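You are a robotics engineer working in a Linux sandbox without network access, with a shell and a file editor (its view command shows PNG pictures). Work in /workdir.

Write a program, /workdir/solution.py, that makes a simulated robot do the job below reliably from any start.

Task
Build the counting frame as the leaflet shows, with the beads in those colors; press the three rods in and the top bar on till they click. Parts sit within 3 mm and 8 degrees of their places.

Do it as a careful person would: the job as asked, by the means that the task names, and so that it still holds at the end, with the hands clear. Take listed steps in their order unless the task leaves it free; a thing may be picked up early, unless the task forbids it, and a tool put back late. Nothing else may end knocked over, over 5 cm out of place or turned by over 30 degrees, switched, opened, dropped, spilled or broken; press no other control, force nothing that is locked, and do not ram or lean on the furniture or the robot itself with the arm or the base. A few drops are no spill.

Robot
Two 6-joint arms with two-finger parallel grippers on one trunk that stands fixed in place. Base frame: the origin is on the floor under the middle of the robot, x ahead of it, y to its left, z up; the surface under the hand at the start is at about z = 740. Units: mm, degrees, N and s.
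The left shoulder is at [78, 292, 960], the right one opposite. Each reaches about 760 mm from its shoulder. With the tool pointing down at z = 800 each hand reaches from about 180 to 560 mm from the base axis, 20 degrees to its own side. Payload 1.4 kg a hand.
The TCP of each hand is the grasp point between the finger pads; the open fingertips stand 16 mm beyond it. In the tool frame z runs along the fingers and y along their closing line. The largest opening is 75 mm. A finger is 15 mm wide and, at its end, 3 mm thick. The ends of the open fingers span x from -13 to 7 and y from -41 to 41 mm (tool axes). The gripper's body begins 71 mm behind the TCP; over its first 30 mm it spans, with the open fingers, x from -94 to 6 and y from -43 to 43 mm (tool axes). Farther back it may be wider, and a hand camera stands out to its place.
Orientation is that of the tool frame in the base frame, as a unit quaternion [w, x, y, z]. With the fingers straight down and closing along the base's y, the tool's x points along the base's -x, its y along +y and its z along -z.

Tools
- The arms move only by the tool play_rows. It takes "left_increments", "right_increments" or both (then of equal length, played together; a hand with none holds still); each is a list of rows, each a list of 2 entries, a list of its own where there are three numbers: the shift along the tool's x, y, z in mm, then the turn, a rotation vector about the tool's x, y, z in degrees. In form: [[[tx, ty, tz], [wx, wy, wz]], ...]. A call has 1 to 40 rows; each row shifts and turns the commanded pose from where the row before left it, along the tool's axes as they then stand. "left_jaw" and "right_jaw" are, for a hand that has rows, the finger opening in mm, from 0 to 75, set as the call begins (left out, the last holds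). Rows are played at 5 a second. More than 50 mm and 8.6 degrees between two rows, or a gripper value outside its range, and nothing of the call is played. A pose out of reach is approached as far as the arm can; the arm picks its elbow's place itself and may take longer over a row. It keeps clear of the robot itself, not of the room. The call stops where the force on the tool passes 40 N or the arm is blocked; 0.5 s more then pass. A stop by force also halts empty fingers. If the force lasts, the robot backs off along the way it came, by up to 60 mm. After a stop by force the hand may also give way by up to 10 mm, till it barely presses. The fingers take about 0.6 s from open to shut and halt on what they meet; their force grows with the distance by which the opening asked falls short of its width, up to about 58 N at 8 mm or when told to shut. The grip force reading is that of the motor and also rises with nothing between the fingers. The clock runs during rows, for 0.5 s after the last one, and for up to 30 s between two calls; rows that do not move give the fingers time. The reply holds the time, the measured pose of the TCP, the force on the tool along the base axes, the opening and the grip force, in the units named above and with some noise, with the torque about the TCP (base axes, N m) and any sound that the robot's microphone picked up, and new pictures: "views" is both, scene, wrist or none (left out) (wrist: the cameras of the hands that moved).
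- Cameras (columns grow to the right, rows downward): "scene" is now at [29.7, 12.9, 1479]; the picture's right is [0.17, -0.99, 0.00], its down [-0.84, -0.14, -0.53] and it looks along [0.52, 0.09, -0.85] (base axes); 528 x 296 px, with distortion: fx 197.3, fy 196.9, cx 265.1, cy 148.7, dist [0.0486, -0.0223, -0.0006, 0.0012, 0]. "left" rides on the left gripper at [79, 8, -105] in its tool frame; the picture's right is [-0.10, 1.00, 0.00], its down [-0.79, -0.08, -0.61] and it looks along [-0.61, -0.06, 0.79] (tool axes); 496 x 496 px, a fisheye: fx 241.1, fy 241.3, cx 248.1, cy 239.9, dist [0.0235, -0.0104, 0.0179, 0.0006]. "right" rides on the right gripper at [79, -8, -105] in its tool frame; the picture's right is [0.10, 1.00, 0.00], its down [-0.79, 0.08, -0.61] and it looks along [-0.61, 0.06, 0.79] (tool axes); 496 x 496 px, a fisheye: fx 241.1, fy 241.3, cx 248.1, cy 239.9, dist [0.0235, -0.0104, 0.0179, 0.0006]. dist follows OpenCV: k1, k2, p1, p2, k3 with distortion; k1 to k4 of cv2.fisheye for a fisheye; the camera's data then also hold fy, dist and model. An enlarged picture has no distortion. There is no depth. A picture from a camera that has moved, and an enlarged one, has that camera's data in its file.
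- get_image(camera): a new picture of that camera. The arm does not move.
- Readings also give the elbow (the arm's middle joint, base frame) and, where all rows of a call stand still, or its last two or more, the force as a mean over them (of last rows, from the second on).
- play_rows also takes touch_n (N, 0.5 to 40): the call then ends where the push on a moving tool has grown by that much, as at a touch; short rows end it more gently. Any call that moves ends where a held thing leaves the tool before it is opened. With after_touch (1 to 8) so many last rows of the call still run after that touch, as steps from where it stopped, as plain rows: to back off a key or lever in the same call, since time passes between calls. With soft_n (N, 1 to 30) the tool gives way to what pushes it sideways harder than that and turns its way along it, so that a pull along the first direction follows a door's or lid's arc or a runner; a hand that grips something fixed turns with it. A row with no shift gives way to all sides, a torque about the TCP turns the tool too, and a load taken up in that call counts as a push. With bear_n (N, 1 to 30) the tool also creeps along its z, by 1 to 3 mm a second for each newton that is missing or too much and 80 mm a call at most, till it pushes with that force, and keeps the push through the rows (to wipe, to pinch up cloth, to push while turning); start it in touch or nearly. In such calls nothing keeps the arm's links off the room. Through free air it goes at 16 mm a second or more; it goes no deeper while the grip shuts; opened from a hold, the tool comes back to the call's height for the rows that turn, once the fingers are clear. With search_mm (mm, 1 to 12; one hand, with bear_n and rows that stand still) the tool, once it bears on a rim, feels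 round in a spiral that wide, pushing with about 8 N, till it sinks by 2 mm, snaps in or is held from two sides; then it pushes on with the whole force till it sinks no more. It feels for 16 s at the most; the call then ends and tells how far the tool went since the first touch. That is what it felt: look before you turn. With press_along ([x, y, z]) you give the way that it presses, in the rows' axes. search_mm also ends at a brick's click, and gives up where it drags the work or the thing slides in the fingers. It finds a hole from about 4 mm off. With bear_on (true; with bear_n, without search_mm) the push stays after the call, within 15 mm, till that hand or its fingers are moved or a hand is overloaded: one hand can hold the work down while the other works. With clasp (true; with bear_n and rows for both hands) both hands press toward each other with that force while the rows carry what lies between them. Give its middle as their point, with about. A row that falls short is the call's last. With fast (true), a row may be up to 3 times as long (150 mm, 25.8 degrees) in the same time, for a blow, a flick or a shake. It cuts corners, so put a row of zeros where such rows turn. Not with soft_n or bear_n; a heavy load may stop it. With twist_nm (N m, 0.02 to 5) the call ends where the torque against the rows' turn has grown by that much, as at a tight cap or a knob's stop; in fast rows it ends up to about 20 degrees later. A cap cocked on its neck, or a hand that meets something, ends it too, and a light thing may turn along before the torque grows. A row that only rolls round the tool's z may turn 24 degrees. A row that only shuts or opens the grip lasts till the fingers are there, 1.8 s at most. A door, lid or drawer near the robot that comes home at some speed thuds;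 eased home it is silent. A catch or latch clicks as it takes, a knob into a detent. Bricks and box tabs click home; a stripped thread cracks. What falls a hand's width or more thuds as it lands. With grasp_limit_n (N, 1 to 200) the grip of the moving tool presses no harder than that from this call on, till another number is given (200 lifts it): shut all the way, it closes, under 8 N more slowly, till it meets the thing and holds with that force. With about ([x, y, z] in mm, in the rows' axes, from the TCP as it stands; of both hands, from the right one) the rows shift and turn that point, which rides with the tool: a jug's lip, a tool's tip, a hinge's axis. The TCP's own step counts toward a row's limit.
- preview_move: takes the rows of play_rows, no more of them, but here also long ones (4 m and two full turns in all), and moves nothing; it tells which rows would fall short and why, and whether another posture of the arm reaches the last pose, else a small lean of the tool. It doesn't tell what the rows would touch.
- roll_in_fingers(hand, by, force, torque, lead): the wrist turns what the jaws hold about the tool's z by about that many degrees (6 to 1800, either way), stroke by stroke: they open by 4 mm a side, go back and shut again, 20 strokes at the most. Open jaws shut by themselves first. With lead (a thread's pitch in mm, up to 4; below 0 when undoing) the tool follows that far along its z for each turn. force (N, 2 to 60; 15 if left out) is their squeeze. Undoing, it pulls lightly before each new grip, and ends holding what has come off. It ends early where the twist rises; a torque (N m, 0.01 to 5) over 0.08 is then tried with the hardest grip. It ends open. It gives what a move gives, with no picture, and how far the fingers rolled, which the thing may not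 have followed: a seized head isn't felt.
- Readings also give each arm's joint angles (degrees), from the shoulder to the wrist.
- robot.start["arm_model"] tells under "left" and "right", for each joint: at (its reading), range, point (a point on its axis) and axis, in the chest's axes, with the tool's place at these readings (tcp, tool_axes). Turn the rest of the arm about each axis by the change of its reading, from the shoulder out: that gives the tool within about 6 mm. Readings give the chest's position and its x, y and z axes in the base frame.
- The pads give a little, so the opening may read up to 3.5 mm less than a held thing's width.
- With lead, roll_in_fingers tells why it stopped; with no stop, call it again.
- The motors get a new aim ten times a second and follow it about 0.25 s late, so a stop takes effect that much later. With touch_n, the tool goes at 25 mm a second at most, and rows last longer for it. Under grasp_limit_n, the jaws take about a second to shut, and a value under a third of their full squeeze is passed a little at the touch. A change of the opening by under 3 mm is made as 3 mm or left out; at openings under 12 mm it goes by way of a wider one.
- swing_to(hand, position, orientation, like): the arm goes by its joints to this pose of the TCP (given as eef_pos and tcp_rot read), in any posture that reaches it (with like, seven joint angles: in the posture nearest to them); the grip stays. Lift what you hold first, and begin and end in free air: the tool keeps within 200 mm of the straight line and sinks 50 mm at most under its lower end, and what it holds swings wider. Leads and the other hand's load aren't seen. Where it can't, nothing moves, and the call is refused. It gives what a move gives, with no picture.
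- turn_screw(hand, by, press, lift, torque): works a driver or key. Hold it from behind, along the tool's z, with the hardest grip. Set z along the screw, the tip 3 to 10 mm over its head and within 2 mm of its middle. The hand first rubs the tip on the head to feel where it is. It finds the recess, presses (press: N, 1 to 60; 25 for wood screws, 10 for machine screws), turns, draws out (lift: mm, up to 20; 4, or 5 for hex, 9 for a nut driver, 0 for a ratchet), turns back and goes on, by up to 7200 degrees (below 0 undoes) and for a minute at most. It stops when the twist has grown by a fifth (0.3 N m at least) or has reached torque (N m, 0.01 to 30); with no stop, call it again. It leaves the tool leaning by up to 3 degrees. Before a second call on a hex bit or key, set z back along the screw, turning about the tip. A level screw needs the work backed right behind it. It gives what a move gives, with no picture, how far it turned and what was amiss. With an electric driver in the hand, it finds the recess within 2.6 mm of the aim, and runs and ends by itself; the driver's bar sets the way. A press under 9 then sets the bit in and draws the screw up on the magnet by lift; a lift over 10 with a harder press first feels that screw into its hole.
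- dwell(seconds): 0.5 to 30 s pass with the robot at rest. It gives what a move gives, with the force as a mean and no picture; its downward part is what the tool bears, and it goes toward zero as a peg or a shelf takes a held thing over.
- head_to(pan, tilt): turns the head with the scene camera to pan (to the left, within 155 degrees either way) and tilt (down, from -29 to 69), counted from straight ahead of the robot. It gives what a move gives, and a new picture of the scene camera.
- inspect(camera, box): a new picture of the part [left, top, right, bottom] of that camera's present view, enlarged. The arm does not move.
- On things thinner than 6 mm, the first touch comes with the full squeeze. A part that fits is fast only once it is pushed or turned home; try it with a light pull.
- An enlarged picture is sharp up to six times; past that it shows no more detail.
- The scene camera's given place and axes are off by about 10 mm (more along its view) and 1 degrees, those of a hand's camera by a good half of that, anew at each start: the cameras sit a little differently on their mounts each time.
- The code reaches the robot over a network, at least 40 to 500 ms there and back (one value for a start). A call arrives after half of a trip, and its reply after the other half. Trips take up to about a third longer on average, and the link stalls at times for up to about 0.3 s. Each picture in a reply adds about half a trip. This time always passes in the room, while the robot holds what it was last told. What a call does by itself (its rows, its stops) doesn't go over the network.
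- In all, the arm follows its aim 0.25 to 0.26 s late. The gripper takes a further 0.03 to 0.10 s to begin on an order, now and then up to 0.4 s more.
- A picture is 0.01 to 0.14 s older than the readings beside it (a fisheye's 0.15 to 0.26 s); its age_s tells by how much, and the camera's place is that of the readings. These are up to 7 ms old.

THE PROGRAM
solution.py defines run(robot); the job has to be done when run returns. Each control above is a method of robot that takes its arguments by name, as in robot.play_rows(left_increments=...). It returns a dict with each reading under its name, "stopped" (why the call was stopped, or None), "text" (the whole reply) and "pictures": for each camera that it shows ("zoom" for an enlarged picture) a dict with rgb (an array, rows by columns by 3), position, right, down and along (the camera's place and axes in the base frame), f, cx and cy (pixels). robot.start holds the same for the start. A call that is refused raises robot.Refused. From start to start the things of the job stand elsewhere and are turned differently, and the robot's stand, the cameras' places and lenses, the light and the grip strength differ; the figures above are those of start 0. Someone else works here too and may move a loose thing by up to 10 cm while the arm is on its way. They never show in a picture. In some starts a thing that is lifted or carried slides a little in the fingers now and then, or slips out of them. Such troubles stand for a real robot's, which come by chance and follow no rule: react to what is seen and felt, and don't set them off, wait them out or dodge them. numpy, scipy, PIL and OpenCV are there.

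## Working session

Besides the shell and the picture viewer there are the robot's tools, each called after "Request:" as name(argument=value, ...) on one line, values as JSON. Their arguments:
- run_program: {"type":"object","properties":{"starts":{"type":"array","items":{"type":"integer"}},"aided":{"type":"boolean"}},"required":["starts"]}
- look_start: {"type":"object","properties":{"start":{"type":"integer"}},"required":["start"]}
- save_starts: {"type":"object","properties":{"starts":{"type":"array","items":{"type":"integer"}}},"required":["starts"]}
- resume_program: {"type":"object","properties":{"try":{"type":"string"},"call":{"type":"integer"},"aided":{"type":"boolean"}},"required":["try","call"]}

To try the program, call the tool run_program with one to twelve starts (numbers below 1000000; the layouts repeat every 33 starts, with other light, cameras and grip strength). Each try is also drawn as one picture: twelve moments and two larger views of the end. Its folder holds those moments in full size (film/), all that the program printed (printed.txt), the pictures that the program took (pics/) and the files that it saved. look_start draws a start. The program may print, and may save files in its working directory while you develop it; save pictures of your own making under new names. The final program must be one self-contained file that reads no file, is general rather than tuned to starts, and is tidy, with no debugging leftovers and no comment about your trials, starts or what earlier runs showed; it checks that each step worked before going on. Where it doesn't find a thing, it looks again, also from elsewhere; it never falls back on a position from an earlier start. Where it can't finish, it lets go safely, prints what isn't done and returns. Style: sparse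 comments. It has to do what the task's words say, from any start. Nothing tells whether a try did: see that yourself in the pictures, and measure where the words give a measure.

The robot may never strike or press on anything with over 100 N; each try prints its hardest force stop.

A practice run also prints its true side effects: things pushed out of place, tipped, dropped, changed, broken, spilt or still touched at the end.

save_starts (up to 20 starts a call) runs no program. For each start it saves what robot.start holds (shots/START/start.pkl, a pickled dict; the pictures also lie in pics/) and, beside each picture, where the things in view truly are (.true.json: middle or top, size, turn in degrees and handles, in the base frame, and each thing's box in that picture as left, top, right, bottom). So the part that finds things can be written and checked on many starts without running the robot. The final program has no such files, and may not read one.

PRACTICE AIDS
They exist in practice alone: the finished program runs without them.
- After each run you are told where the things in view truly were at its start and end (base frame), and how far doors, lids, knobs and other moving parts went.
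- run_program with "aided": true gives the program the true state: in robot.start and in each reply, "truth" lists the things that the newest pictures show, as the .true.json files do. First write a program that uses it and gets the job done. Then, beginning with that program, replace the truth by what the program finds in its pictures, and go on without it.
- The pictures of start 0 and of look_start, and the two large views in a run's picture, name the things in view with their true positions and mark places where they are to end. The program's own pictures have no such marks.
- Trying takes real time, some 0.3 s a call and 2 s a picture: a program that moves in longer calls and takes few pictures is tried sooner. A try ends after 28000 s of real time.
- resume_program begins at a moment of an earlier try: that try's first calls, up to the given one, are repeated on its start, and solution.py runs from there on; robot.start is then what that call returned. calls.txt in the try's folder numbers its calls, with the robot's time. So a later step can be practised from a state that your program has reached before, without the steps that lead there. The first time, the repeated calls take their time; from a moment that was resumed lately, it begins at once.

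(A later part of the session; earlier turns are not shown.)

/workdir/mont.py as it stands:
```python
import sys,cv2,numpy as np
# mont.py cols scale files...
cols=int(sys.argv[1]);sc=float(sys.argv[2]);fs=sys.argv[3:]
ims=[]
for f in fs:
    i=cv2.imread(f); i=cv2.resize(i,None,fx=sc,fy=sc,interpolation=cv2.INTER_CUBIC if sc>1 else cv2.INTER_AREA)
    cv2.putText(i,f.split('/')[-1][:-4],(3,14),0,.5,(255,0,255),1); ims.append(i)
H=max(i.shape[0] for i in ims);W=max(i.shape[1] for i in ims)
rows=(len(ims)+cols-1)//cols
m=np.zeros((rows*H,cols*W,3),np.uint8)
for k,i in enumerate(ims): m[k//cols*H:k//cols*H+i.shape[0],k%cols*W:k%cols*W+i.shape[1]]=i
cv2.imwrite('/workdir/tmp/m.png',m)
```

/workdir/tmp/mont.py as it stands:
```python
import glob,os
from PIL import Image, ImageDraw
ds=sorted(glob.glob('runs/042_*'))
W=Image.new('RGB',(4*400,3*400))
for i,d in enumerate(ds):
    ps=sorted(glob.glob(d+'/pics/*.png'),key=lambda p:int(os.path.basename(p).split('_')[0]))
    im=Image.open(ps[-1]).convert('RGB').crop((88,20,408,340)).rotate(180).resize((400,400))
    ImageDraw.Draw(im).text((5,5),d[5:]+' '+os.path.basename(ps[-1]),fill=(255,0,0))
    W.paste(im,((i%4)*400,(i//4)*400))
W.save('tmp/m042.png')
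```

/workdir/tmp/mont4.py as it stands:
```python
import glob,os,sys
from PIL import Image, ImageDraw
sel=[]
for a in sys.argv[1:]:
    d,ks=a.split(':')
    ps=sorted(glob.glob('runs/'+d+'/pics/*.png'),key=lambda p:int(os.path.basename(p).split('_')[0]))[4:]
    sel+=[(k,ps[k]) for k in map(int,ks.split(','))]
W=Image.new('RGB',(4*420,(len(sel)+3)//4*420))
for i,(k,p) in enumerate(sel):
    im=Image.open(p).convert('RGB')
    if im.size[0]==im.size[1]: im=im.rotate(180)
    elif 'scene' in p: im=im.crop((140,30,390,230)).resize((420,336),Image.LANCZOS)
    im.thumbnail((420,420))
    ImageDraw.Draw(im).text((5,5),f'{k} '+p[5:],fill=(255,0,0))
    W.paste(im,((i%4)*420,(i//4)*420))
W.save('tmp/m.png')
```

Request:
run_program(starts=[200,202,204,205,208,209,210,211,212,213,227,234])

```text
start 200: the program ran to its end; ended at 955 s after 479 calls; force stops 0; side effects: none; picture: runs/045_start200/film.png
truly, at the start (base frame, mm): counting frame foot middle [468.0, -60.0, 816.0], turned -87.0 degrees; red bead middle [436.0, 86.0, 748.0], turned 173.0 degrees; red bead middle [560.0, -2.0, 748.0], turned 86.0 degrees; red bead middle [277.0, -305.0, 748.0], turned 111.0 degrees; red bead middle [286.0, 121.0, 748.0], turned 89.0 degrees; blue bead middle [505.0, 141.0, 748.0], turned -24.0 degrees; blue bead middle [369.0, -212.0, 748.0], turned -29.0 degrees; blue bead middle [254.0, 206.0, 748.0], turned -27.0 degrees; blue bead middle [636.0, 282.0, 748.0], turned 57.0 degrees; green bead middle [241.0, -37.0, 748.0], turned -3.0 degrees; green bead middle [442.0, -221.0, 748.0], turned -75.0 degrees; green bead middle [458.0, -344.0, 748.0], turned 49.0 degrees; green bead middle [286.0, 298.0, 748.0], turned -124.0 degrees; yellow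 bead middle [461.0, -281.0, 748.0], turned 125.0 degrees; yellow bead middle [244.0, 47.0, 748.0], turned 112.0 degrees; yellow bead middle [479.0, 230.0, 748.0], turned -65.0 degrees
truly, at the end (base frame, mm): counting frame foot middle [468.0, -60.0, 816.0], turned -87.0 degrees; red bead middle [465.0, -18.0, 788.0], turned 142.0 degrees; red bead middle [465.0, -18.0, 804.0], turned 45.0 degrees; red bead middle [465.0, -18.0, 820.0], turned -82.0 degrees; red bead middle [465.0, -18.0, 772.0], turned 129.0 degrees; blue bead middle [468.0, -60.0, 804.0], turned -97.0 degrees; blue bead middle [468.0, -60.0, 772.0], turned 59.0 degrees; blue bead middle [468.0, -60.0, 788.0], turned -7.0 degrees; blue bead middle [467.0, -60.0, 820.0], turned -14.0 degrees; green bead middle [470.0, -102.0, 804.0], turned 5.0 degrees; green bead middle [471.0, -102.0, 788.0], turned 15.0 degrees; green bead middle [471.0, -101.0, 772.0], turned 137.0 degrees; green bead middle [470.0, -102.0, 820.0], turned -95.0 degrees; yellow bead middle [465.0, -18.0, 860.0], turned 172.0 degrees; yellow bead middle [470.0, -102.0, 860.0], turned 94.0 degrees; yellow bead middle [468.0, -61.0, 860.0], turned -106.0 degrees
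The counting frame is built.

start 202: the program ran to its end; ended at 936 s after 484 calls; force stops 0; side effects: none; picture: runs/045_start202/film.png
truly, at the start (base frame, mm): counting frame foot middle [550.0, -205.0, 816.0], turned -94.0 degrees; red bead middle [631.0, 33.0, 748.0], turned 135.0 degrees; red bead middle [330.0, -69.0, 748.0], turned 103.0 degrees; red bead middle [361.0, -417.0, 748.0], turned 10.0 degrees; red bead middle [686.0, -250.0, 748.0], turned 94.0 degrees; blue bead middle [631.0, -57.0, 748.0], turned 163.0 degrees; blue bead middle [429.0, -387.0, 748.0], turned 143.0 degrees; blue bead middle [690.0, -140.0, 748.0], turned 129.0 degrees; blue bead middle [436.0, -8.0, 748.0], turned 177.0 degrees; green bead middle [342.0, -241.0, 748.0], turned -145.0 degrees; green bead middle [492.0, -390.0, 748.0], turned -67.0 degrees; green bead middle [487.0, -483.0, 748.0], turned -40.0 degrees; green bead middle [342.0, -311.0, 748.0], turned 92.0 degrees; yellow bead middle [693.0, -317.0, 748.0], turned 153.0 degrees; yellow bead middle [461.0, 65.0, 748.0], turned 1.0 degrees; yellow bead middle [334.0, -132.0, 748.0], turned -77.0 degrees
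truly, at the end (base frame, mm): counting frame foot middle [550.0, -205.0, 816.0], turned -94.0 degrees; red bead middle [553.0, -163.0, 804.0], turned 134.0 degrees; red bead middle [553.0, -163.0, 788.0], turned 133.0 degrees; red bead middle [553.0, -163.0, 772.0], turned 103.0 degrees; red bead middle [553.0, -163.0, 820.0], turned 62.0 degrees; blue bead middle [550.0, -205.0, 820.0], turned 175.0 degrees; blue bead middle [550.0, -205.0, 772.0], turned -135.0 degrees; blue bead middle [551.0, -205.0, 804.0], turned -163.0 degrees; blue bead middle [551.0, -205.0, 788.0], turned -148.0 degrees; green bead middle [547.0, -247.0, 804.0], turned -25.0 degrees; green bead middle [547.0, -247.0, 788.0], turned 9.0 degrees; green bead middle [548.0, -247.0, 772.0], turned 62.0 degrees; green bead middle [547.0, -247.0, 820.0], turned 113.0 degrees; yellow bead middle [547.0, -248.0, 860.0], turned 84.0 degrees; yellow bead middle [553.0, -163.0, 860.0], turned 7.0 degrees; yellow bead middle [550.0, -205.0, 860.0], turned -45.0 degrees
Held up, as the green part is not where it was.
The counting frame is built.

start 204: the program ran to its end; ended at 1099 s after 495 calls; force stops 0; side effects: none; picture: runs/045_start204/film.png
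truly, at the start (base frame, mm): counting frame foot middle [520.0, -100.0, 816.0], turned -90.0 degrees; red bead middle [612.0, 62.0, 748.0], turned -104.0 degrees; red bead middle [374.0, 89.0, 748.0], turned -169.0 degrees; red bead middle [377.0, -303.0, 748.0], turned -164.0 degrees; red bead middle [471.0, -243.0, 748.0], turned 169.0 degrees; blue bead middle [519.0, 164.0, 748.0], turned 70.0 degrees; blue bead middle [441.0, 55.0, 748.0], turned 127.0 degrees; blue bead middle [608.0, -87.0, 748.0], turned 124.0 degrees; blue bead middle [620.0, -207.0, 748.0], turned 38.0 degrees; green bead middle [412.0, -390.0, 748.0], turned -46.0 degrees; green bead middle [654.0, -366.0, 748.0], turned 58.0 degrees; green bead middle [479.0, -365.0, 748.0], turned 28.0 degrees; green bead middle [313.0, 120.0, 748.0], turned 148.0 degrees; yellow bead middle [414.0, -112.0, 748.0], turned -64.0 degrees; yellow bead middle [435.0, -174.0, 748.0], turned 48.0 degrees; yellow bead middle [297.0, 21.0, 748.0], turned -179.0 degrees
truly, at the end (base frame, mm): counting frame foot middle [520.0, -100.0, 816.0], turned -90.0 degrees; red bead middle [520.0, -58.0, 820.0], turned -87.0 degrees; red bead middle [520.0, -58.0, 772.0], turned 146.0 degrees; red bead middle [520.0, -58.0, 788.0], turned -58.0 degrees; red bead middle [520.0, -58.0, 804.0], turned -96.0 degrees; blue bead middle [520.0, -100.0, 820.0], turned 23.0 degrees; blue bead middle [519.0, -100.0, 772.0], turned 173.0 degrees; blue bead middle [520.0, -100.0, 788.0], turned 172.0 degrees; blue bead middle [520.0, -100.0, 804.0], turned 112.0 degrees; green bead middle [520.0, -142.0, 788.0], turned 59.0 degrees; green bead middle [519.0, -142.0, 820.0], turned 150.0 degrees; green bead middle [519.0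, -142.0, 804.0], turned 133.0 degrees; green bead middle [520.0, -142.0, 772.0], turned -176.0 degrees; yellow bead middle [520.0, -100.0, 860.0], turned -30.0 degrees; yellow bead middle [519.0, -142.0, 860.0], turned 102.0 degrees; yellow bead middle [519.0, -58.0, 860.0], turned 178.0 degrees
Held up, as the green part is not where it was.
The counting frame is built.

start 205: the program ran to its end; ended at 951 s after 455 calls; force stops 0; side effects: none; picture: runs/045_start205/film.png
truly, at the start (base frame, mm): counting frame foot middle [473.0, -202.0, 816.0], turned -96.0 degrees; red bead middle [321.0, -57.0, 748.0], turned 46.0 degrees; red bead middle [256.0, 62.0, 748.0], turned 17.0 degrees; red bead middle [577.0, -322.0, 748.0], turned -152.0 degrees; red bead middle [389.0, 89.0, 748.0], turned -125.0 degrees; blue bead middle [293.0, 3.0, 748.0], turned 167.0 degrees; blue bead middle [299.0, -390.0, 748.0], turned 14.0 degrees; blue bead middle [442.0, -53.0, 748.0], turned 57.0 degrees; blue bead middle [420.0, -406.0, 748.0], turned -82.0 degrees; green bead middle [582.0, -195.0, 748.0], turned 139.0 degrees; green bead middle [404.0, -474.0, 748.0], turned 4.0 degrees; green bead middle [342.0, -496.0, 748.0], turned -54.0 degrees; green bead middle [324.0, 84.0, 748.0], turned 9.0 degrees; yellow bead middle [243.0, -129.0, 748.0], turned -41.0 degrees; yellow bead middle [546.0, -10.0, 748.0], turned 47.0 degrees; yellow bead middle [589.0, -126.0, 748.0], turned 115.0 degrees
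truly, at the end (base frame, mm): counting frame foot middle [472.0, -201.0, 816.0], turned -96.0 degrees; red bead middle [476.0, -160.0, 772.0], turned 84.0 degrees; red bead middle [477.0, -160.0, 788.0], turned 24.0 degrees; red bead middle [476.0, -159.0, 820.0], turned -89.0 degrees; red bead middle [477.0, -160.0, 804.0], turned -85.0 degrees; blue bead middle [472.0, -201.0, 772.0], turned -164.0 degrees; blue bead middle [473.0, -201.0, 804.0], turned 150.0 degrees; blue bead middle [472.0, -201.0, 820.0], turned 98.0 degrees; blue bead middle [472.0, -201.0, 788.0], turned 23.0 degrees; green bead middle [468.0, -243.0, 820.0], turned 156.0 degrees; green bead middle [467.0, -243.0, 788.0], turned -61.0 degrees; green bead middle [467.0, -243.0, 772.0], turned 66.0 degrees; green bead middle [468.0, -243.0, 804.0], turned 43.0 degrees; yellow bead middle [473.0, -202.0, 860.0], turned -62.0 degrees; yellow bead middle [477.0, -159.0, 860.0], turned 67.0 degrees; yellow bead middle [467.0, -242.0, 860.0], turned 114.0 degrees
The counting frame is built.

start 208: the program ran to its end; ended at 947 s after 481 calls; force stops 0; side effects: none; picture: runs/045_start208/film.png
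truly, at the start (base frame, mm): counting frame foot middle [499.0, -123.0, 816.0], turned -91.0 degrees; red bead middle [334.0, 126.0, 748.0], turned 88.0 degrees; red bead middle [607.0, 210.0, 748.0], turned 147.0 degrees; red bead middle [356.0, -313.0, 748.0], turned 153.0 degrees; red bead middle [400.0, 25.0, 748.0], turned 87.0 degrees; blue bead middle [389.0, 138.0, 748.0], turned 160.0 degrees; blue bead middle [341.0, -393.0, 748.0], turned -121.0 degrees; blue bead middle [487.0, 37.0, 748.0], turned 104.0 degrees; blue bead middle [452.0, 132.0, 748.0], turned 56.0 degrees; green bead middle [631.0, -207.0, 748.0], turned 77.0 degrees; green bead middle [274.0, -352.0, 748.0], turned 82.0 degrees; green bead middle [439.0, -338.0, 748.0], turned 42.0 degrees; green bead middle [522.0, 126.0, 748.0], turned 67.0 degrees; yellow bead middle [296.0, -294.0, 748.0], turned 112.0 degrees; yellow bead middle [597.0, -130.0, 748.0], turned 88.0 degrees; yellow bead middle [336.0, 211.0, 748.0], turned -76.0 degrees
truly, at the end (base frame, mm): counting frame foot middle [498.0, -123.0, 816.0], turned -91.0 degrees; red bead middle [500.0, -81.0, 788.0], turned 121.0 degrees; red bead middle [499.0, -82.0, 820.0], turned 89.0 degrees; red bead middle [500.0, -81.0, 804.0], turned -84.0 degrees; red bead middle [499.0, -81.0, 772.0], turned 149.0 degrees; blue bead middle [498.0, -124.0, 788.0], turned -174.0 degrees; blue bead middle [499.0, -124.0, 772.0], turned -7.0 degrees; blue bead middle [498.0, -124.0, 804.0], turned 155.0 degrees; blue bead middle [498.0, -124.0, 820.0], turned 11.0 degrees; green bead middle [498.0, -165.0, 820.0], turned 32.0 degrees; green bead middle [498.0, -165.0, 788.0], turned 40.0 degrees; green bead middle [497.0, -165.0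, 772.0], turned 138.0 degrees; green bead middle [498.0, -165.0, 804.0], turned 109.0 degrees; yellow bead middle [498.0, -124.0, 860.0], turned 115.0 degrees; yellow bead middle [498.0, -165.0, 860.0], turned 80.0 degrees; yellow bead middle [500.0, -82.0, 860.0], turned -92.0 degrees
The counting frame is built.

start 209: the program ran to its end; ended at 1106 s after 471 calls; force stops 0; side effects: none; picture: runs/045_start209/film.png
truly, at the start (base frame, mm): counting frame foot middle [512.0, -64.0, 816.0], turned -92.0 degrees; red bead middle [504.0, 101.0, 748.0], turned 172.0 degrees; red bead middle [613.0, 195.0, 748.0], turned -69.0 degrees; red bead middle [343.0, -362.0, 748.0], turned 78.0 degrees; red bead middle [363.0, 5.0, 748.0], turned 19.0 degrees; blue bead middle [375.0, 189.0, 748.0], turned 59.0 degrees; blue bead middle [405.0, -371.0, 748.0], turned 38.0 degrees; blue bead middle [312.0, 152.0, 748.0], turned 141.0 degrees; blue bead middle [360.0, -147.0, 748.0], turned -119.0 degrees; green bead middle [492.0, -308.0, 748.0], turned -177.0 degrees; green bead middle [304.0, -276.0, 748.0], turned -16.0 degrees; green bead middle [632.0, -232.0, 748.0], turned 104.0 degrees; green bead middle [610.0, 32.0, 748.0], turned -103.0 degrees; yellow bead middle [599.0, -99.0, 748.0], turned -72.0 degrees; yellow bead middle [294.0, 221.0, 748.0], turned 166.0 degrees; yellow bead middle [381.0, 70.0, 748.0], turned -64.0 degrees
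truly, at the end (base frame, mm): counting frame foot middle [512.0, -64.0, 816.0], turned -92.0 degrees; red bead middle [514.0, -22.0, 804.0], turned 97.0 degrees; red bead middle [514.0, -22.0, 772.0], turned -146.0 degrees; red bead middle [514.0, -22.0, 820.0], turned -130.0 degrees; red bead middle [513.0, -22.0, 788.0], turned 44.0 degrees; blue bead middle [512.0, -64.0, 820.0], turned 72.0 degrees; blue bead middle [512.0, -64.0, 772.0], turned 121.0 degrees; blue bead middle [512.0, -64.0, 804.0], turned 144.0 degrees; blue bead middle [512.0, -64.0, 788.0], turned -81.0 degrees; green bead middle [511.0, -106.0, 772.0], turned -83.0 degrees; green bead middle [510.0, -106.0, 804.0], turned 164.0 degrees; green bead middle [510.0, -106.0, 788.0], turned 179.0 degrees; green bead middle [510.0, -105.0, 820.0], turned -95.0 degrees; yellow bead middle [510.0, -105.0, 860.0], turned -79.0 degrees; yellow bead middle [512.0, -63.0, 860.0], turned 150.0 degrees; yellow bead middle [514.0, -22.0, 860.0], turned -61.0 degrees
The counting frame is built.

start 210: the program ran to its end; ended at 920 s after 471 calls; force stops 0; side effects: none; picture: runs/045_start210/film.png
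truly, at the start (base frame, mm): counting frame foot middle [472.0, -77.0, 816.0], turned -92.0 degrees; red bead middle [415.0, 189.0, 748.0], turned 97.0 degrees; red bead middle [303.0, 144.0, 748.0], turned 179.0 degrees; red bead middle [383.0, -225.0, 748.0], turned -4.0 degrees; red bead middle [258.0, 76.0, 748.0], turned 108.0 degrees; blue bead middle [408.0, 110.0, 748.0], turned -2.0 degrees; blue bead middle [251.0, -347.0, 748.0], turned -48.0 degrees; blue bead middle [248.0, 246.0, 748.0], turned 121.0 degrees; blue bead middle [440.0, 58.0, 748.0], turned 0.0 degrees; green bead middle [244.0, 11.0, 748.0], turned 88.0 degrees; green bead middle [649.0, -305.0, 748.0], turned 114.0 degrees; green bead middle [409.0, -363.0, 748.0], turned -116.0 degrees; green bead middle [318.0, 31.0, 748.0], turned 97.0 degrees; yellow bead middle [344.0, -340.0, 748.0], turned -99.0 degrees; yellow bead middle [302.0, -121.0, 748.0], turned -180.0 degrees; yellow bead middle [541.0, 65.0, 748.0], turned -161.0 degrees
truly, at the end (base frame, mm): counting frame foot middle [472.0, -77.0, 816.0], turned -92.0 degrees; red bead middle [474.0, -35.0, 820.0], turned 39.0 degrees; red bead middle [474.0, -36.0, 788.0], turned -158.0 degrees; red bead middle [474.0, -35.0, 804.0], turned 99.0 degrees; red bead middle [474.0, -35.0, 772.0], turned 130.0 degrees; blue bead middle [472.0, -77.0, 772.0], turned 50.0 degrees; blue bead middle [473.0, -77.0, 820.0], turned -132.0 degrees; blue bead middle [472.0, -77.0, 788.0], turned 134.0 degrees; blue bead middle [472.0, -77.0, 804.0], turned -46.0 degrees; green bead middle [471.0, -119.0, 788.0], turned 101.0 degrees; green bead middle [470.0, -119.0, 820.0], turned -153.0 degrees; green bead middle [471.0, -119.0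, 772.0], turned -28.0 degrees; green bead middle [471.0, -119.0, 804.0], turned 130.0 degrees; yellow bead middle [474.0, -35.0, 860.0], turned -37.0 degrees; yellow bead middle [472.0, -76.0, 860.0], turned -166.0 degrees; yellow bead middle [471.0, -119.0, 860.0], turned 173.0 degrees
The counting frame is built.

start 211: the program ran to its end; ended at 943 s after 497 calls; force stops 0; side effects: none; picture: runs/045_start211/film.png
truly, at the start (base frame, mm): counting frame foot middle [491.0, -100.0, 816.0], turned -94.0 degrees; red bead middle [581.0, 21.0, 748.0], turned -103.0 degrees; red bead middle [574.0, 227.0, 748.0], turned -18.0 degrees; red bead middle [468.0, -302.0, 748.0], turned -144.0 degrees; red bead middle [265.0, -170.0, 748.0], turned 39.0 degrees; blue bead middle [244.0, 256.0, 748.0], turned -156.0 degrees; blue bead middle [307.0, -301.0, 748.0], turned -29.0 degrees; blue bead middle [384.0, 23.0, 748.0], turned -109.0 degrees; blue bead middle [582.0, -130.0, 748.0], turned -25.0 degrees; green bead middle [240.0, -234.0, 748.0], turned -103.0 degrees; green bead middle [375.0, -295.0, 748.0], turned -150.0 degrees; green bead middle [419.0, -367.0, 748.0], turned -163.0 degrees; green bead middle [584.0, -192.0, 748.0], turned 149.0 degrees; yellow bead middle [372.0, -171.0, 748.0], turned 62.0 degrees; yellow bead middle [416.0, 98.0, 748.0], turned -27.0 degrees; yellow bead middle [340.0, 83.0, 748.0], turned -7.0 degrees
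truly, at the end (base frame, mm): counting frame foot middle [491.0, -100.0, 816.0], turned -94.0 degrees; red bead middle [494.0, -58.0, 804.0], turned -153.0 degrees; red bead middle [494.0, -58.0, 820.0], turned -16.0 degrees; red bead middle [494.0, -58.0, 772.0], turned -52.0 degrees; red bead middle [494.0, -58.0, 788.0], turned 178.0 degrees; blue bead middle [491.0, -100.0, 804.0], turned -149.0 degrees; blue bead middle [491.0, -100.0, 788.0], turned 31.0 degrees; blue bead middle [491.0, -100.0, 772.0], turned -69.0 degrees; blue bead middle [491.0, -100.0, 820.0], turned -14.0 degrees; green bead middle [487.0, -142.0, 804.0], turned 128.0 degrees; green bead middle [487.0, -142.0, 772.0], turned -64.0 degrees; green bead middle [488.0, -142.0, 788.0], turned -80.0 degrees; green bead middle [488.0, -142.0, 820.0], turned -169.0 degrees; yellow bead middle [490.0, -100.0, 860.0], turned 93.0 degrees; yellow bead middle [488.0, -142.0, 860.0], turned -24.0 degrees; yellow bead middle [494.0, -58.0, 860.0], turned -14.0 degrees
The counting frame is built.

start 212: the program ran to its end; ended at 1060 s after 492 calls; force stops 0; side effects: none; picture: runs/045_start212/film.png
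truly, at the start (base frame, mm): counting frame foot middle [516.0, -68.0, 816.0], turned -89.0 degrees; red bead middle [484.0, 99.0, 748.0], turned 2.0 degrees; red bead middle [550.0, 130.0, 748.0], turned 65.0 degrees; red bead middle [473.0, -344.0, 748.0], turned 98.0 degrees; red bead middle [298.0, 52.0, 748.0], turned -47.0 degrees; blue bead middle [481.0, 193.0, 748.0], turned 50.0 degrees; blue bead middle [379.0, -340.0, 748.0], turned 146.0 degrees; blue bead middle [278.0, -37.0, 748.0], turned 15.0 degrees; blue bead middle [340.0, -233.0, 748.0], turned -142.0 degrees; green bead middle [305.0, -319.0, 748.0], turned 125.0 degrees; green bead middle [707.0, -328.0, 748.0], turned -10.0 degrees; green bead middle [259.0, -241.0, 748.0], turned 147.0 degrees; green bead middle [296.0, 141.0, 748.0], turned 96.0 degrees; yellow bead middle [621.0, -113.0, 748.0], turned -11.0 degrees; yellow bead middle [617.0, -42.0, 748.0], turned 13.0 degrees; yellow bead middle [598.0, 27.0, 748.0], turned -171.0 degrees
truly, at the end (base frame, mm): counting frame foot middle [484.0, -32.0, 816.0], turned -88.0 degrees; red bead middle [483.0, 9.0, 820.0], turned -40.0 degrees; red bead middle [482.0, 10.0, 772.0], turned -10.0 degrees; red bead middle [483.0, 9.0, 804.0], turned 166.0 degrees; red bead middle [483.0, 10.0, 788.0], turned -81.0 degrees; blue bead middle [484.0, -32.0, 820.0], turned 29.0 degrees; blue bead middle [484.0, -33.0, 772.0], turned -127.0 degrees; blue bead middle [485.0, -32.0, 788.0], turned 29.0 degrees; blue bead middle [484.0, -33.0, 804.0], turned -125.0 degrees; green bead middle [485.0, -74.0, 788.0], turned -115.0 degrees; green bead middle [485.0, -74.0, 820.0], turned 58.0 degrees; green bead middle [485.0, -74.0, 804.0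], turned 145.0 degrees; green bead middle [485.0, -74.0, 772.0], turned 124.0 degrees; yellow bead middle [482.0, 9.0, 860.0], turned 25.0 degrees; yellow bead middle [486.0, -74.0, 860.0], turned 41.0 degrees; yellow bead middle [484.0, -32.0, 860.0], turned -174.0 degrees
Held up, as the foot part is not where it was.
The counting frame is built.

start 213: the program ran to its end; ended at 1080 s after 489 calls; force stops 0; side effects: none; picture: runs/045_start213/film.png
truly, at the start (base frame, mm): counting frame foot middle [474.0, -75.0, 816.0], turned -103.0 degrees; red bead middle [532.0, 198.0, 748.0], turned -73.0 degrees; red bead middle [238.0, 163.0, 748.0], turned -9.0 degrees; red bead middle [381.0, -318.0, 748.0], turned 22.0 degrees; red bead middle [304.0, 110.0, 748.0], turned 168.0 degrees; blue bead middle [577.0, 93.0, 748.0], turned 178.0 degrees; blue bead middle [400.0, 181.0, 748.0], turned 26.0 degrees; blue bead middle [587.0, -181.0, 748.0], turned -113.0 degrees; green bead middle [278.0, -274.0, 748.0], turned -87.0 degrees; green bead middle [244.0, -89.0, 748.0], turned 167.0 degrees; green bead middle [247.0, -169.0, 748.0], turned -53.0 degrees; green bead middle [578.0, -43.0, 748.0], turned -61.0 degrees; yellow bead middle [358.0, -245.0, 748.0], turned 12.0 degrees; yellow bead middle [224.0, 50.0, 748.0], turned -135.0 degrees; yellow bead middle [430.0, 94.0, 748.0], turned -41.0 degrees; middle beam middle [370.0, -59.0, 746.0], turned -86.0 degrees
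truly, at the end (base frame, mm): counting frame foot middle [474.0, -75.0, 816.0], turned -103.0 degrees; red bead middle [482.0, -34.0, 820.0], turned -175.0 degrees; red bead middle [482.0, -34.0, 804.0], turned -27.0 degrees; red bead middle [483.0, -34.0, 772.0], turned 104.0 degrees; red bead middle [483.0, -34.0, 788.0], turned -180.0 degrees; blue bead middle [473.0, -75.0, 820.0], turned -178.0 degrees; blue bead middle [474.0, -75.0, 788.0], turned 141.0 degrees; blue bead middle [474.0, -75.0, 804.0], turned 49.0 degrees; blue bead middle [473.0, -75.0, 772.0], turned -55.0 degrees; green bead middle [464.0, -116.0, 804.0], turned -58.0 degrees; green bead middle [464.0, -116.0, 772.0], turned 177.0 degrees; green bead middle [464.0, -116.0, 788.0], turned -40.0 degrees; green bead middle [464.0, -116.0, 820.0], turned -37.0 degrees; yellow bead middle [482.0, -34.0, 860.0], turned 55.0 degrees; yellow bead middle [464.0, -117.0, 860.0], turned -83.0 degrees; yellow bead middle [474.0, -75.0, 860.0], turned -48.0 degrees
The counting frame is built.

start 227: the program ran to its end; ended at 958 s after 533 calls; force stops 0; side effects: none; picture: runs/045_start227/film.png
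truly, at the start (base frame, mm): counting frame foot middle [585.0, 124.0, 816.0], turned -89.0 degrees; red bead middle [276.0, 60.0, 748.0], turned -68.0 degrees; red bead middle [478.0, 111.0, 748.0], turned 154.0 degrees; red bead middle [661.0, -307.0, 748.0], turned -74.0 degrees; red bead middle [402.0, -177.0, 748.0], turned -108.0 degrees; blue bead middle [489.0, 190.0, 748.0], turned -16.0 degrees; blue bead middle [392.0, -289.0, 748.0], turned 20.0 degrees; blue bead middle [537.0, -33.0, 748.0], turned -77.0 degrees; blue bead middle [360.0, 192.0, 748.0], turned 126.0 degrees; green bead middle [531.0, -107.0, 748.0], turned 104.0 degrees; green bead middle [451.0, -83.0, 748.0], turned -165.0 degrees; green bead middle [321.0, -225.0, 748.0], turned 149.0 degrees; green bead middle [609.0, -55.0, 748.0], turned -116.0 degrees; yellow bead middle [290.0, -13.0, 748.0], turned -112.0 degrees; yellow bead middle [351.0, 298.0, 748.0], turned 178.0 degrees; yellow bead middle [282.0, 203.0, 748.0], turned -71.0 degrees
truly, at the end (base frame, mm): counting frame foot middle [562.0, 136.0, 816.0], turned -84.0 degrees; red bead middle [558.0, 177.0, 804.0], turned -69.0 degrees; red bead middle [558.0, 177.0, 772.0], turned 104.0 degrees; red bead middle [558.0, 178.0, 820.0], turned -26.0 degrees; red bead middle [558.0, 177.0, 788.0], turned -36.0 degrees; blue bead middle [562.0, 135.0, 788.0], turned -18.0 degrees; blue bead middle [562.0, 136.0, 820.0], turned 81.0 degrees; blue bead middle [562.0, 135.0, 772.0], turned -48.0 degrees; blue bead middle [562.0, 136.0, 804.0], turned 147.0 degrees; green bead middle [567.0, 94.0, 804.0], turned 153.0 degrees; green bead middle [567.0, 94.0, 788.0], turned -172.0 degrees; green bead middle [567.0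, 94.0, 772.0], turned -150.0 degrees; green bead middle [567.0, 94.0, 820.0], turned -108.0 degrees; yellow bead middle [558.0, 177.0, 860.0], turned -109.0 degrees; yellow bead middle [562.0, 136.0, 860.0], turned 92.0 degrees; yellow bead middle [566.0, 94.0, 860.0], turned 180.0 degrees
Held up, as the fingers missed the yellow part.
The counting frame is built.

start 234: the program ran to its end; ended at 1036 s after 509 calls; force stops 0; side effects: none; picture: runs/045_start234/film.png
truly, at the start (base frame, mm): counting frame foot middle [527.0, 141.0, 816.0], turned -99.0 degrees; red bead middle [446.0, 285.0, 748.0], turned -19.0 degrees; red bead middle [402.0, 176.0, 748.0], turned -55.0 degrees; red bead middle [250.0, 100.0, 748.0], turned -85.0 degrees; red bead middle [323.0, 137.0, 748.0], turned -80.0 degrees; blue bead middle [566.0, 294.0, 748.0], turned 162.0 degrees; blue bead middle [353.0, -176.0, 748.0], turned 115.0 degrees; blue bead middle [249.0, 242.0, 748.0], turned -30.0 degrees; blue bead middle [255.0, -79.0, 748.0], turned -55.0 degrees; green bead middle [571.0, -126.0, 748.0], turned 30.0 degrees; green bead middle [454.0, -105.0, 748.0], turned 11.0 degrees; green bead middle [277.0, -150.0, 748.0], turned 150.0 degrees; green bead middle [531.0, -9.0, 748.0], turned 86.0 degrees; yellow bead middle [292.0, -250.0, 748.0], turned 107.0 degrees; yellow bead middle [472.0, -35.0, 748.0], turned -178.0 degrees; yellow bead middle [310.0, 216.0, 748.0], turned -168.0 degrees
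truly, at the end (base frame, mm): counting frame foot middle [511.0, 131.0, 816.0], turned -96.0 degrees; red bead middle [516.0, 173.0, 772.0], turned -108.0 degrees; red bead middle [516.0, 173.0, 804.0], turned -137.0 degrees; red bead middle [516.0, 173.0, 788.0], turned -107.0 degrees; red bead middle [516.0, 173.0, 820.0], turned -92.0 degrees; blue bead middle [511.0, 131.0, 788.0], turned 79.0 degrees; blue bead middle [511.0, 131.0, 804.0], turned 81.0 degrees; blue bead middle [511.0, 131.0, 820.0], turned -42.0 degrees; blue bead middle [511.0, 131.0, 772.0], turned -77.0 degrees; green bead middle [506.0, 89.0, 804.0], turned 88.0 degrees; green bead middle [507.0, 89.0, 788.0], turned -34.0 degrees; green bead middle [507.0, 89.0, 772.0], turned 116.0 degrees; green bead middle [506.0, 89.0, 820.0], turned 114.0 degrees; yellow bead middle [512.0, 131.0, 860.0], turned 115.0 degrees; yellow bead middle [516.0, 173.0, 860.0], turned 143.0 degrees; yellow bead middle [507.0, 89.0, 860.0], turned 60.0 degrees
The counting frame is built.
```

```bash
cd /workdir; python3 lint.py solution.py; sed -i 's/042/045/g; s/400/330/g' tmp/mont.py; python3 tmp/mont.py; ls runs/045_start212/pics | grep png | tail -n +5 | awk '{print NR-1":"$0}' | grep -B4 -A1 scene | tr '\n' ' '
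```

```text
unused globals ['run']
unused methods []
unused attrs []
undefined top c
undefined top colour
undefined top level
undefined top name
undefined top s
0:005_scene.png 1:006_zoom.png -- 12:028_right.png 13:030_right.png 14:033_right.png 15:036_right.png 16:039_scene.png 17:042_right.png 18:051_right.png 19:052_zoom.png 20:057_right.png 21:060_scene.png 22:061_zoom.png 
```

View /workdir/tmp/m045.png

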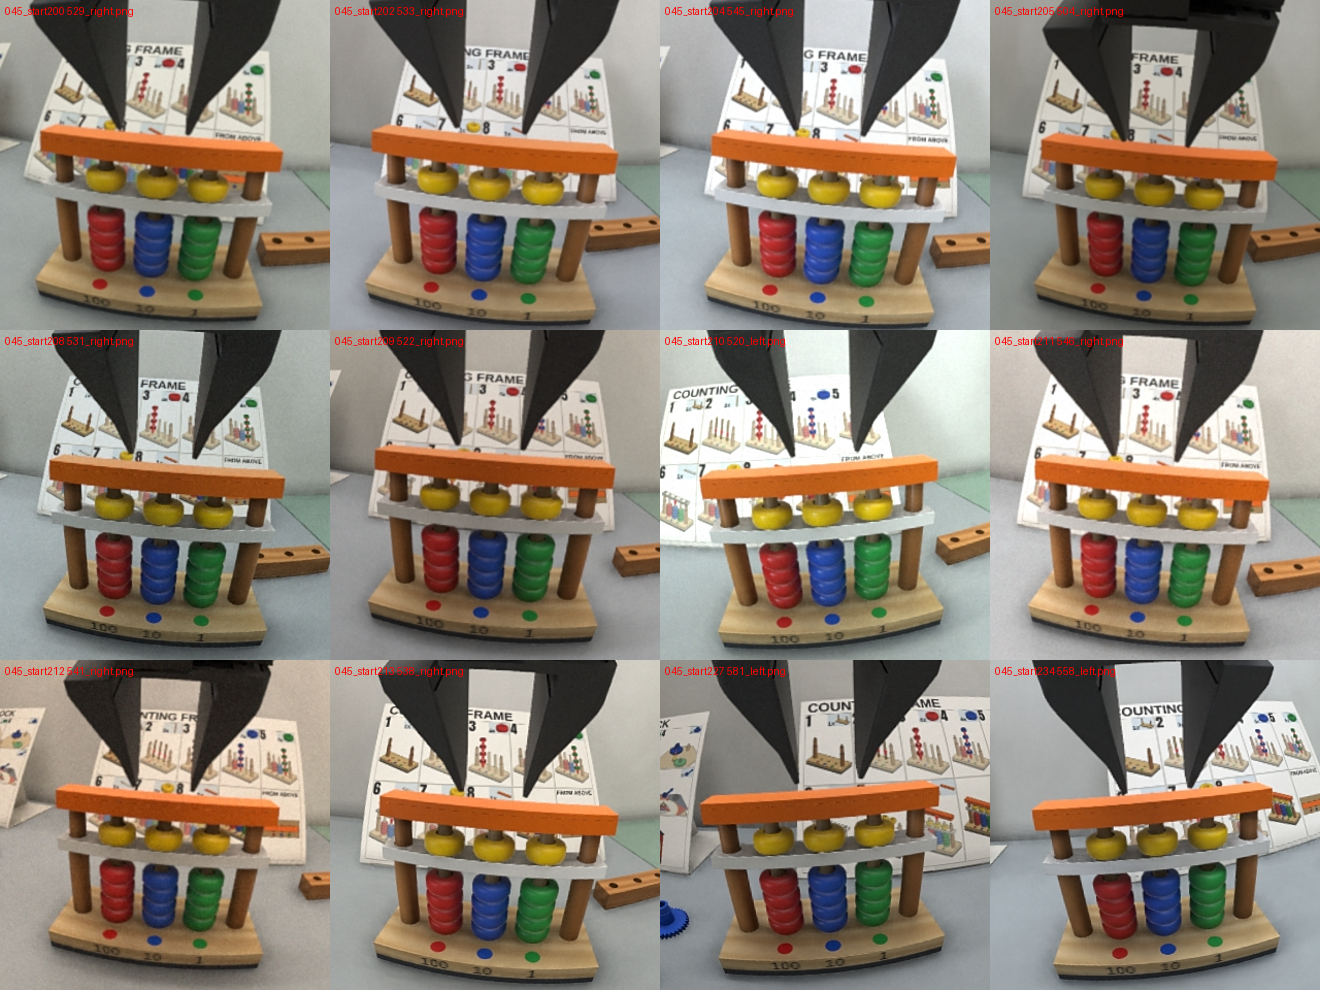

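```bash
cd /workdir; python3 tmp/mont4.py 045_start212:16,18,20,21
```

```text
(no output)
```

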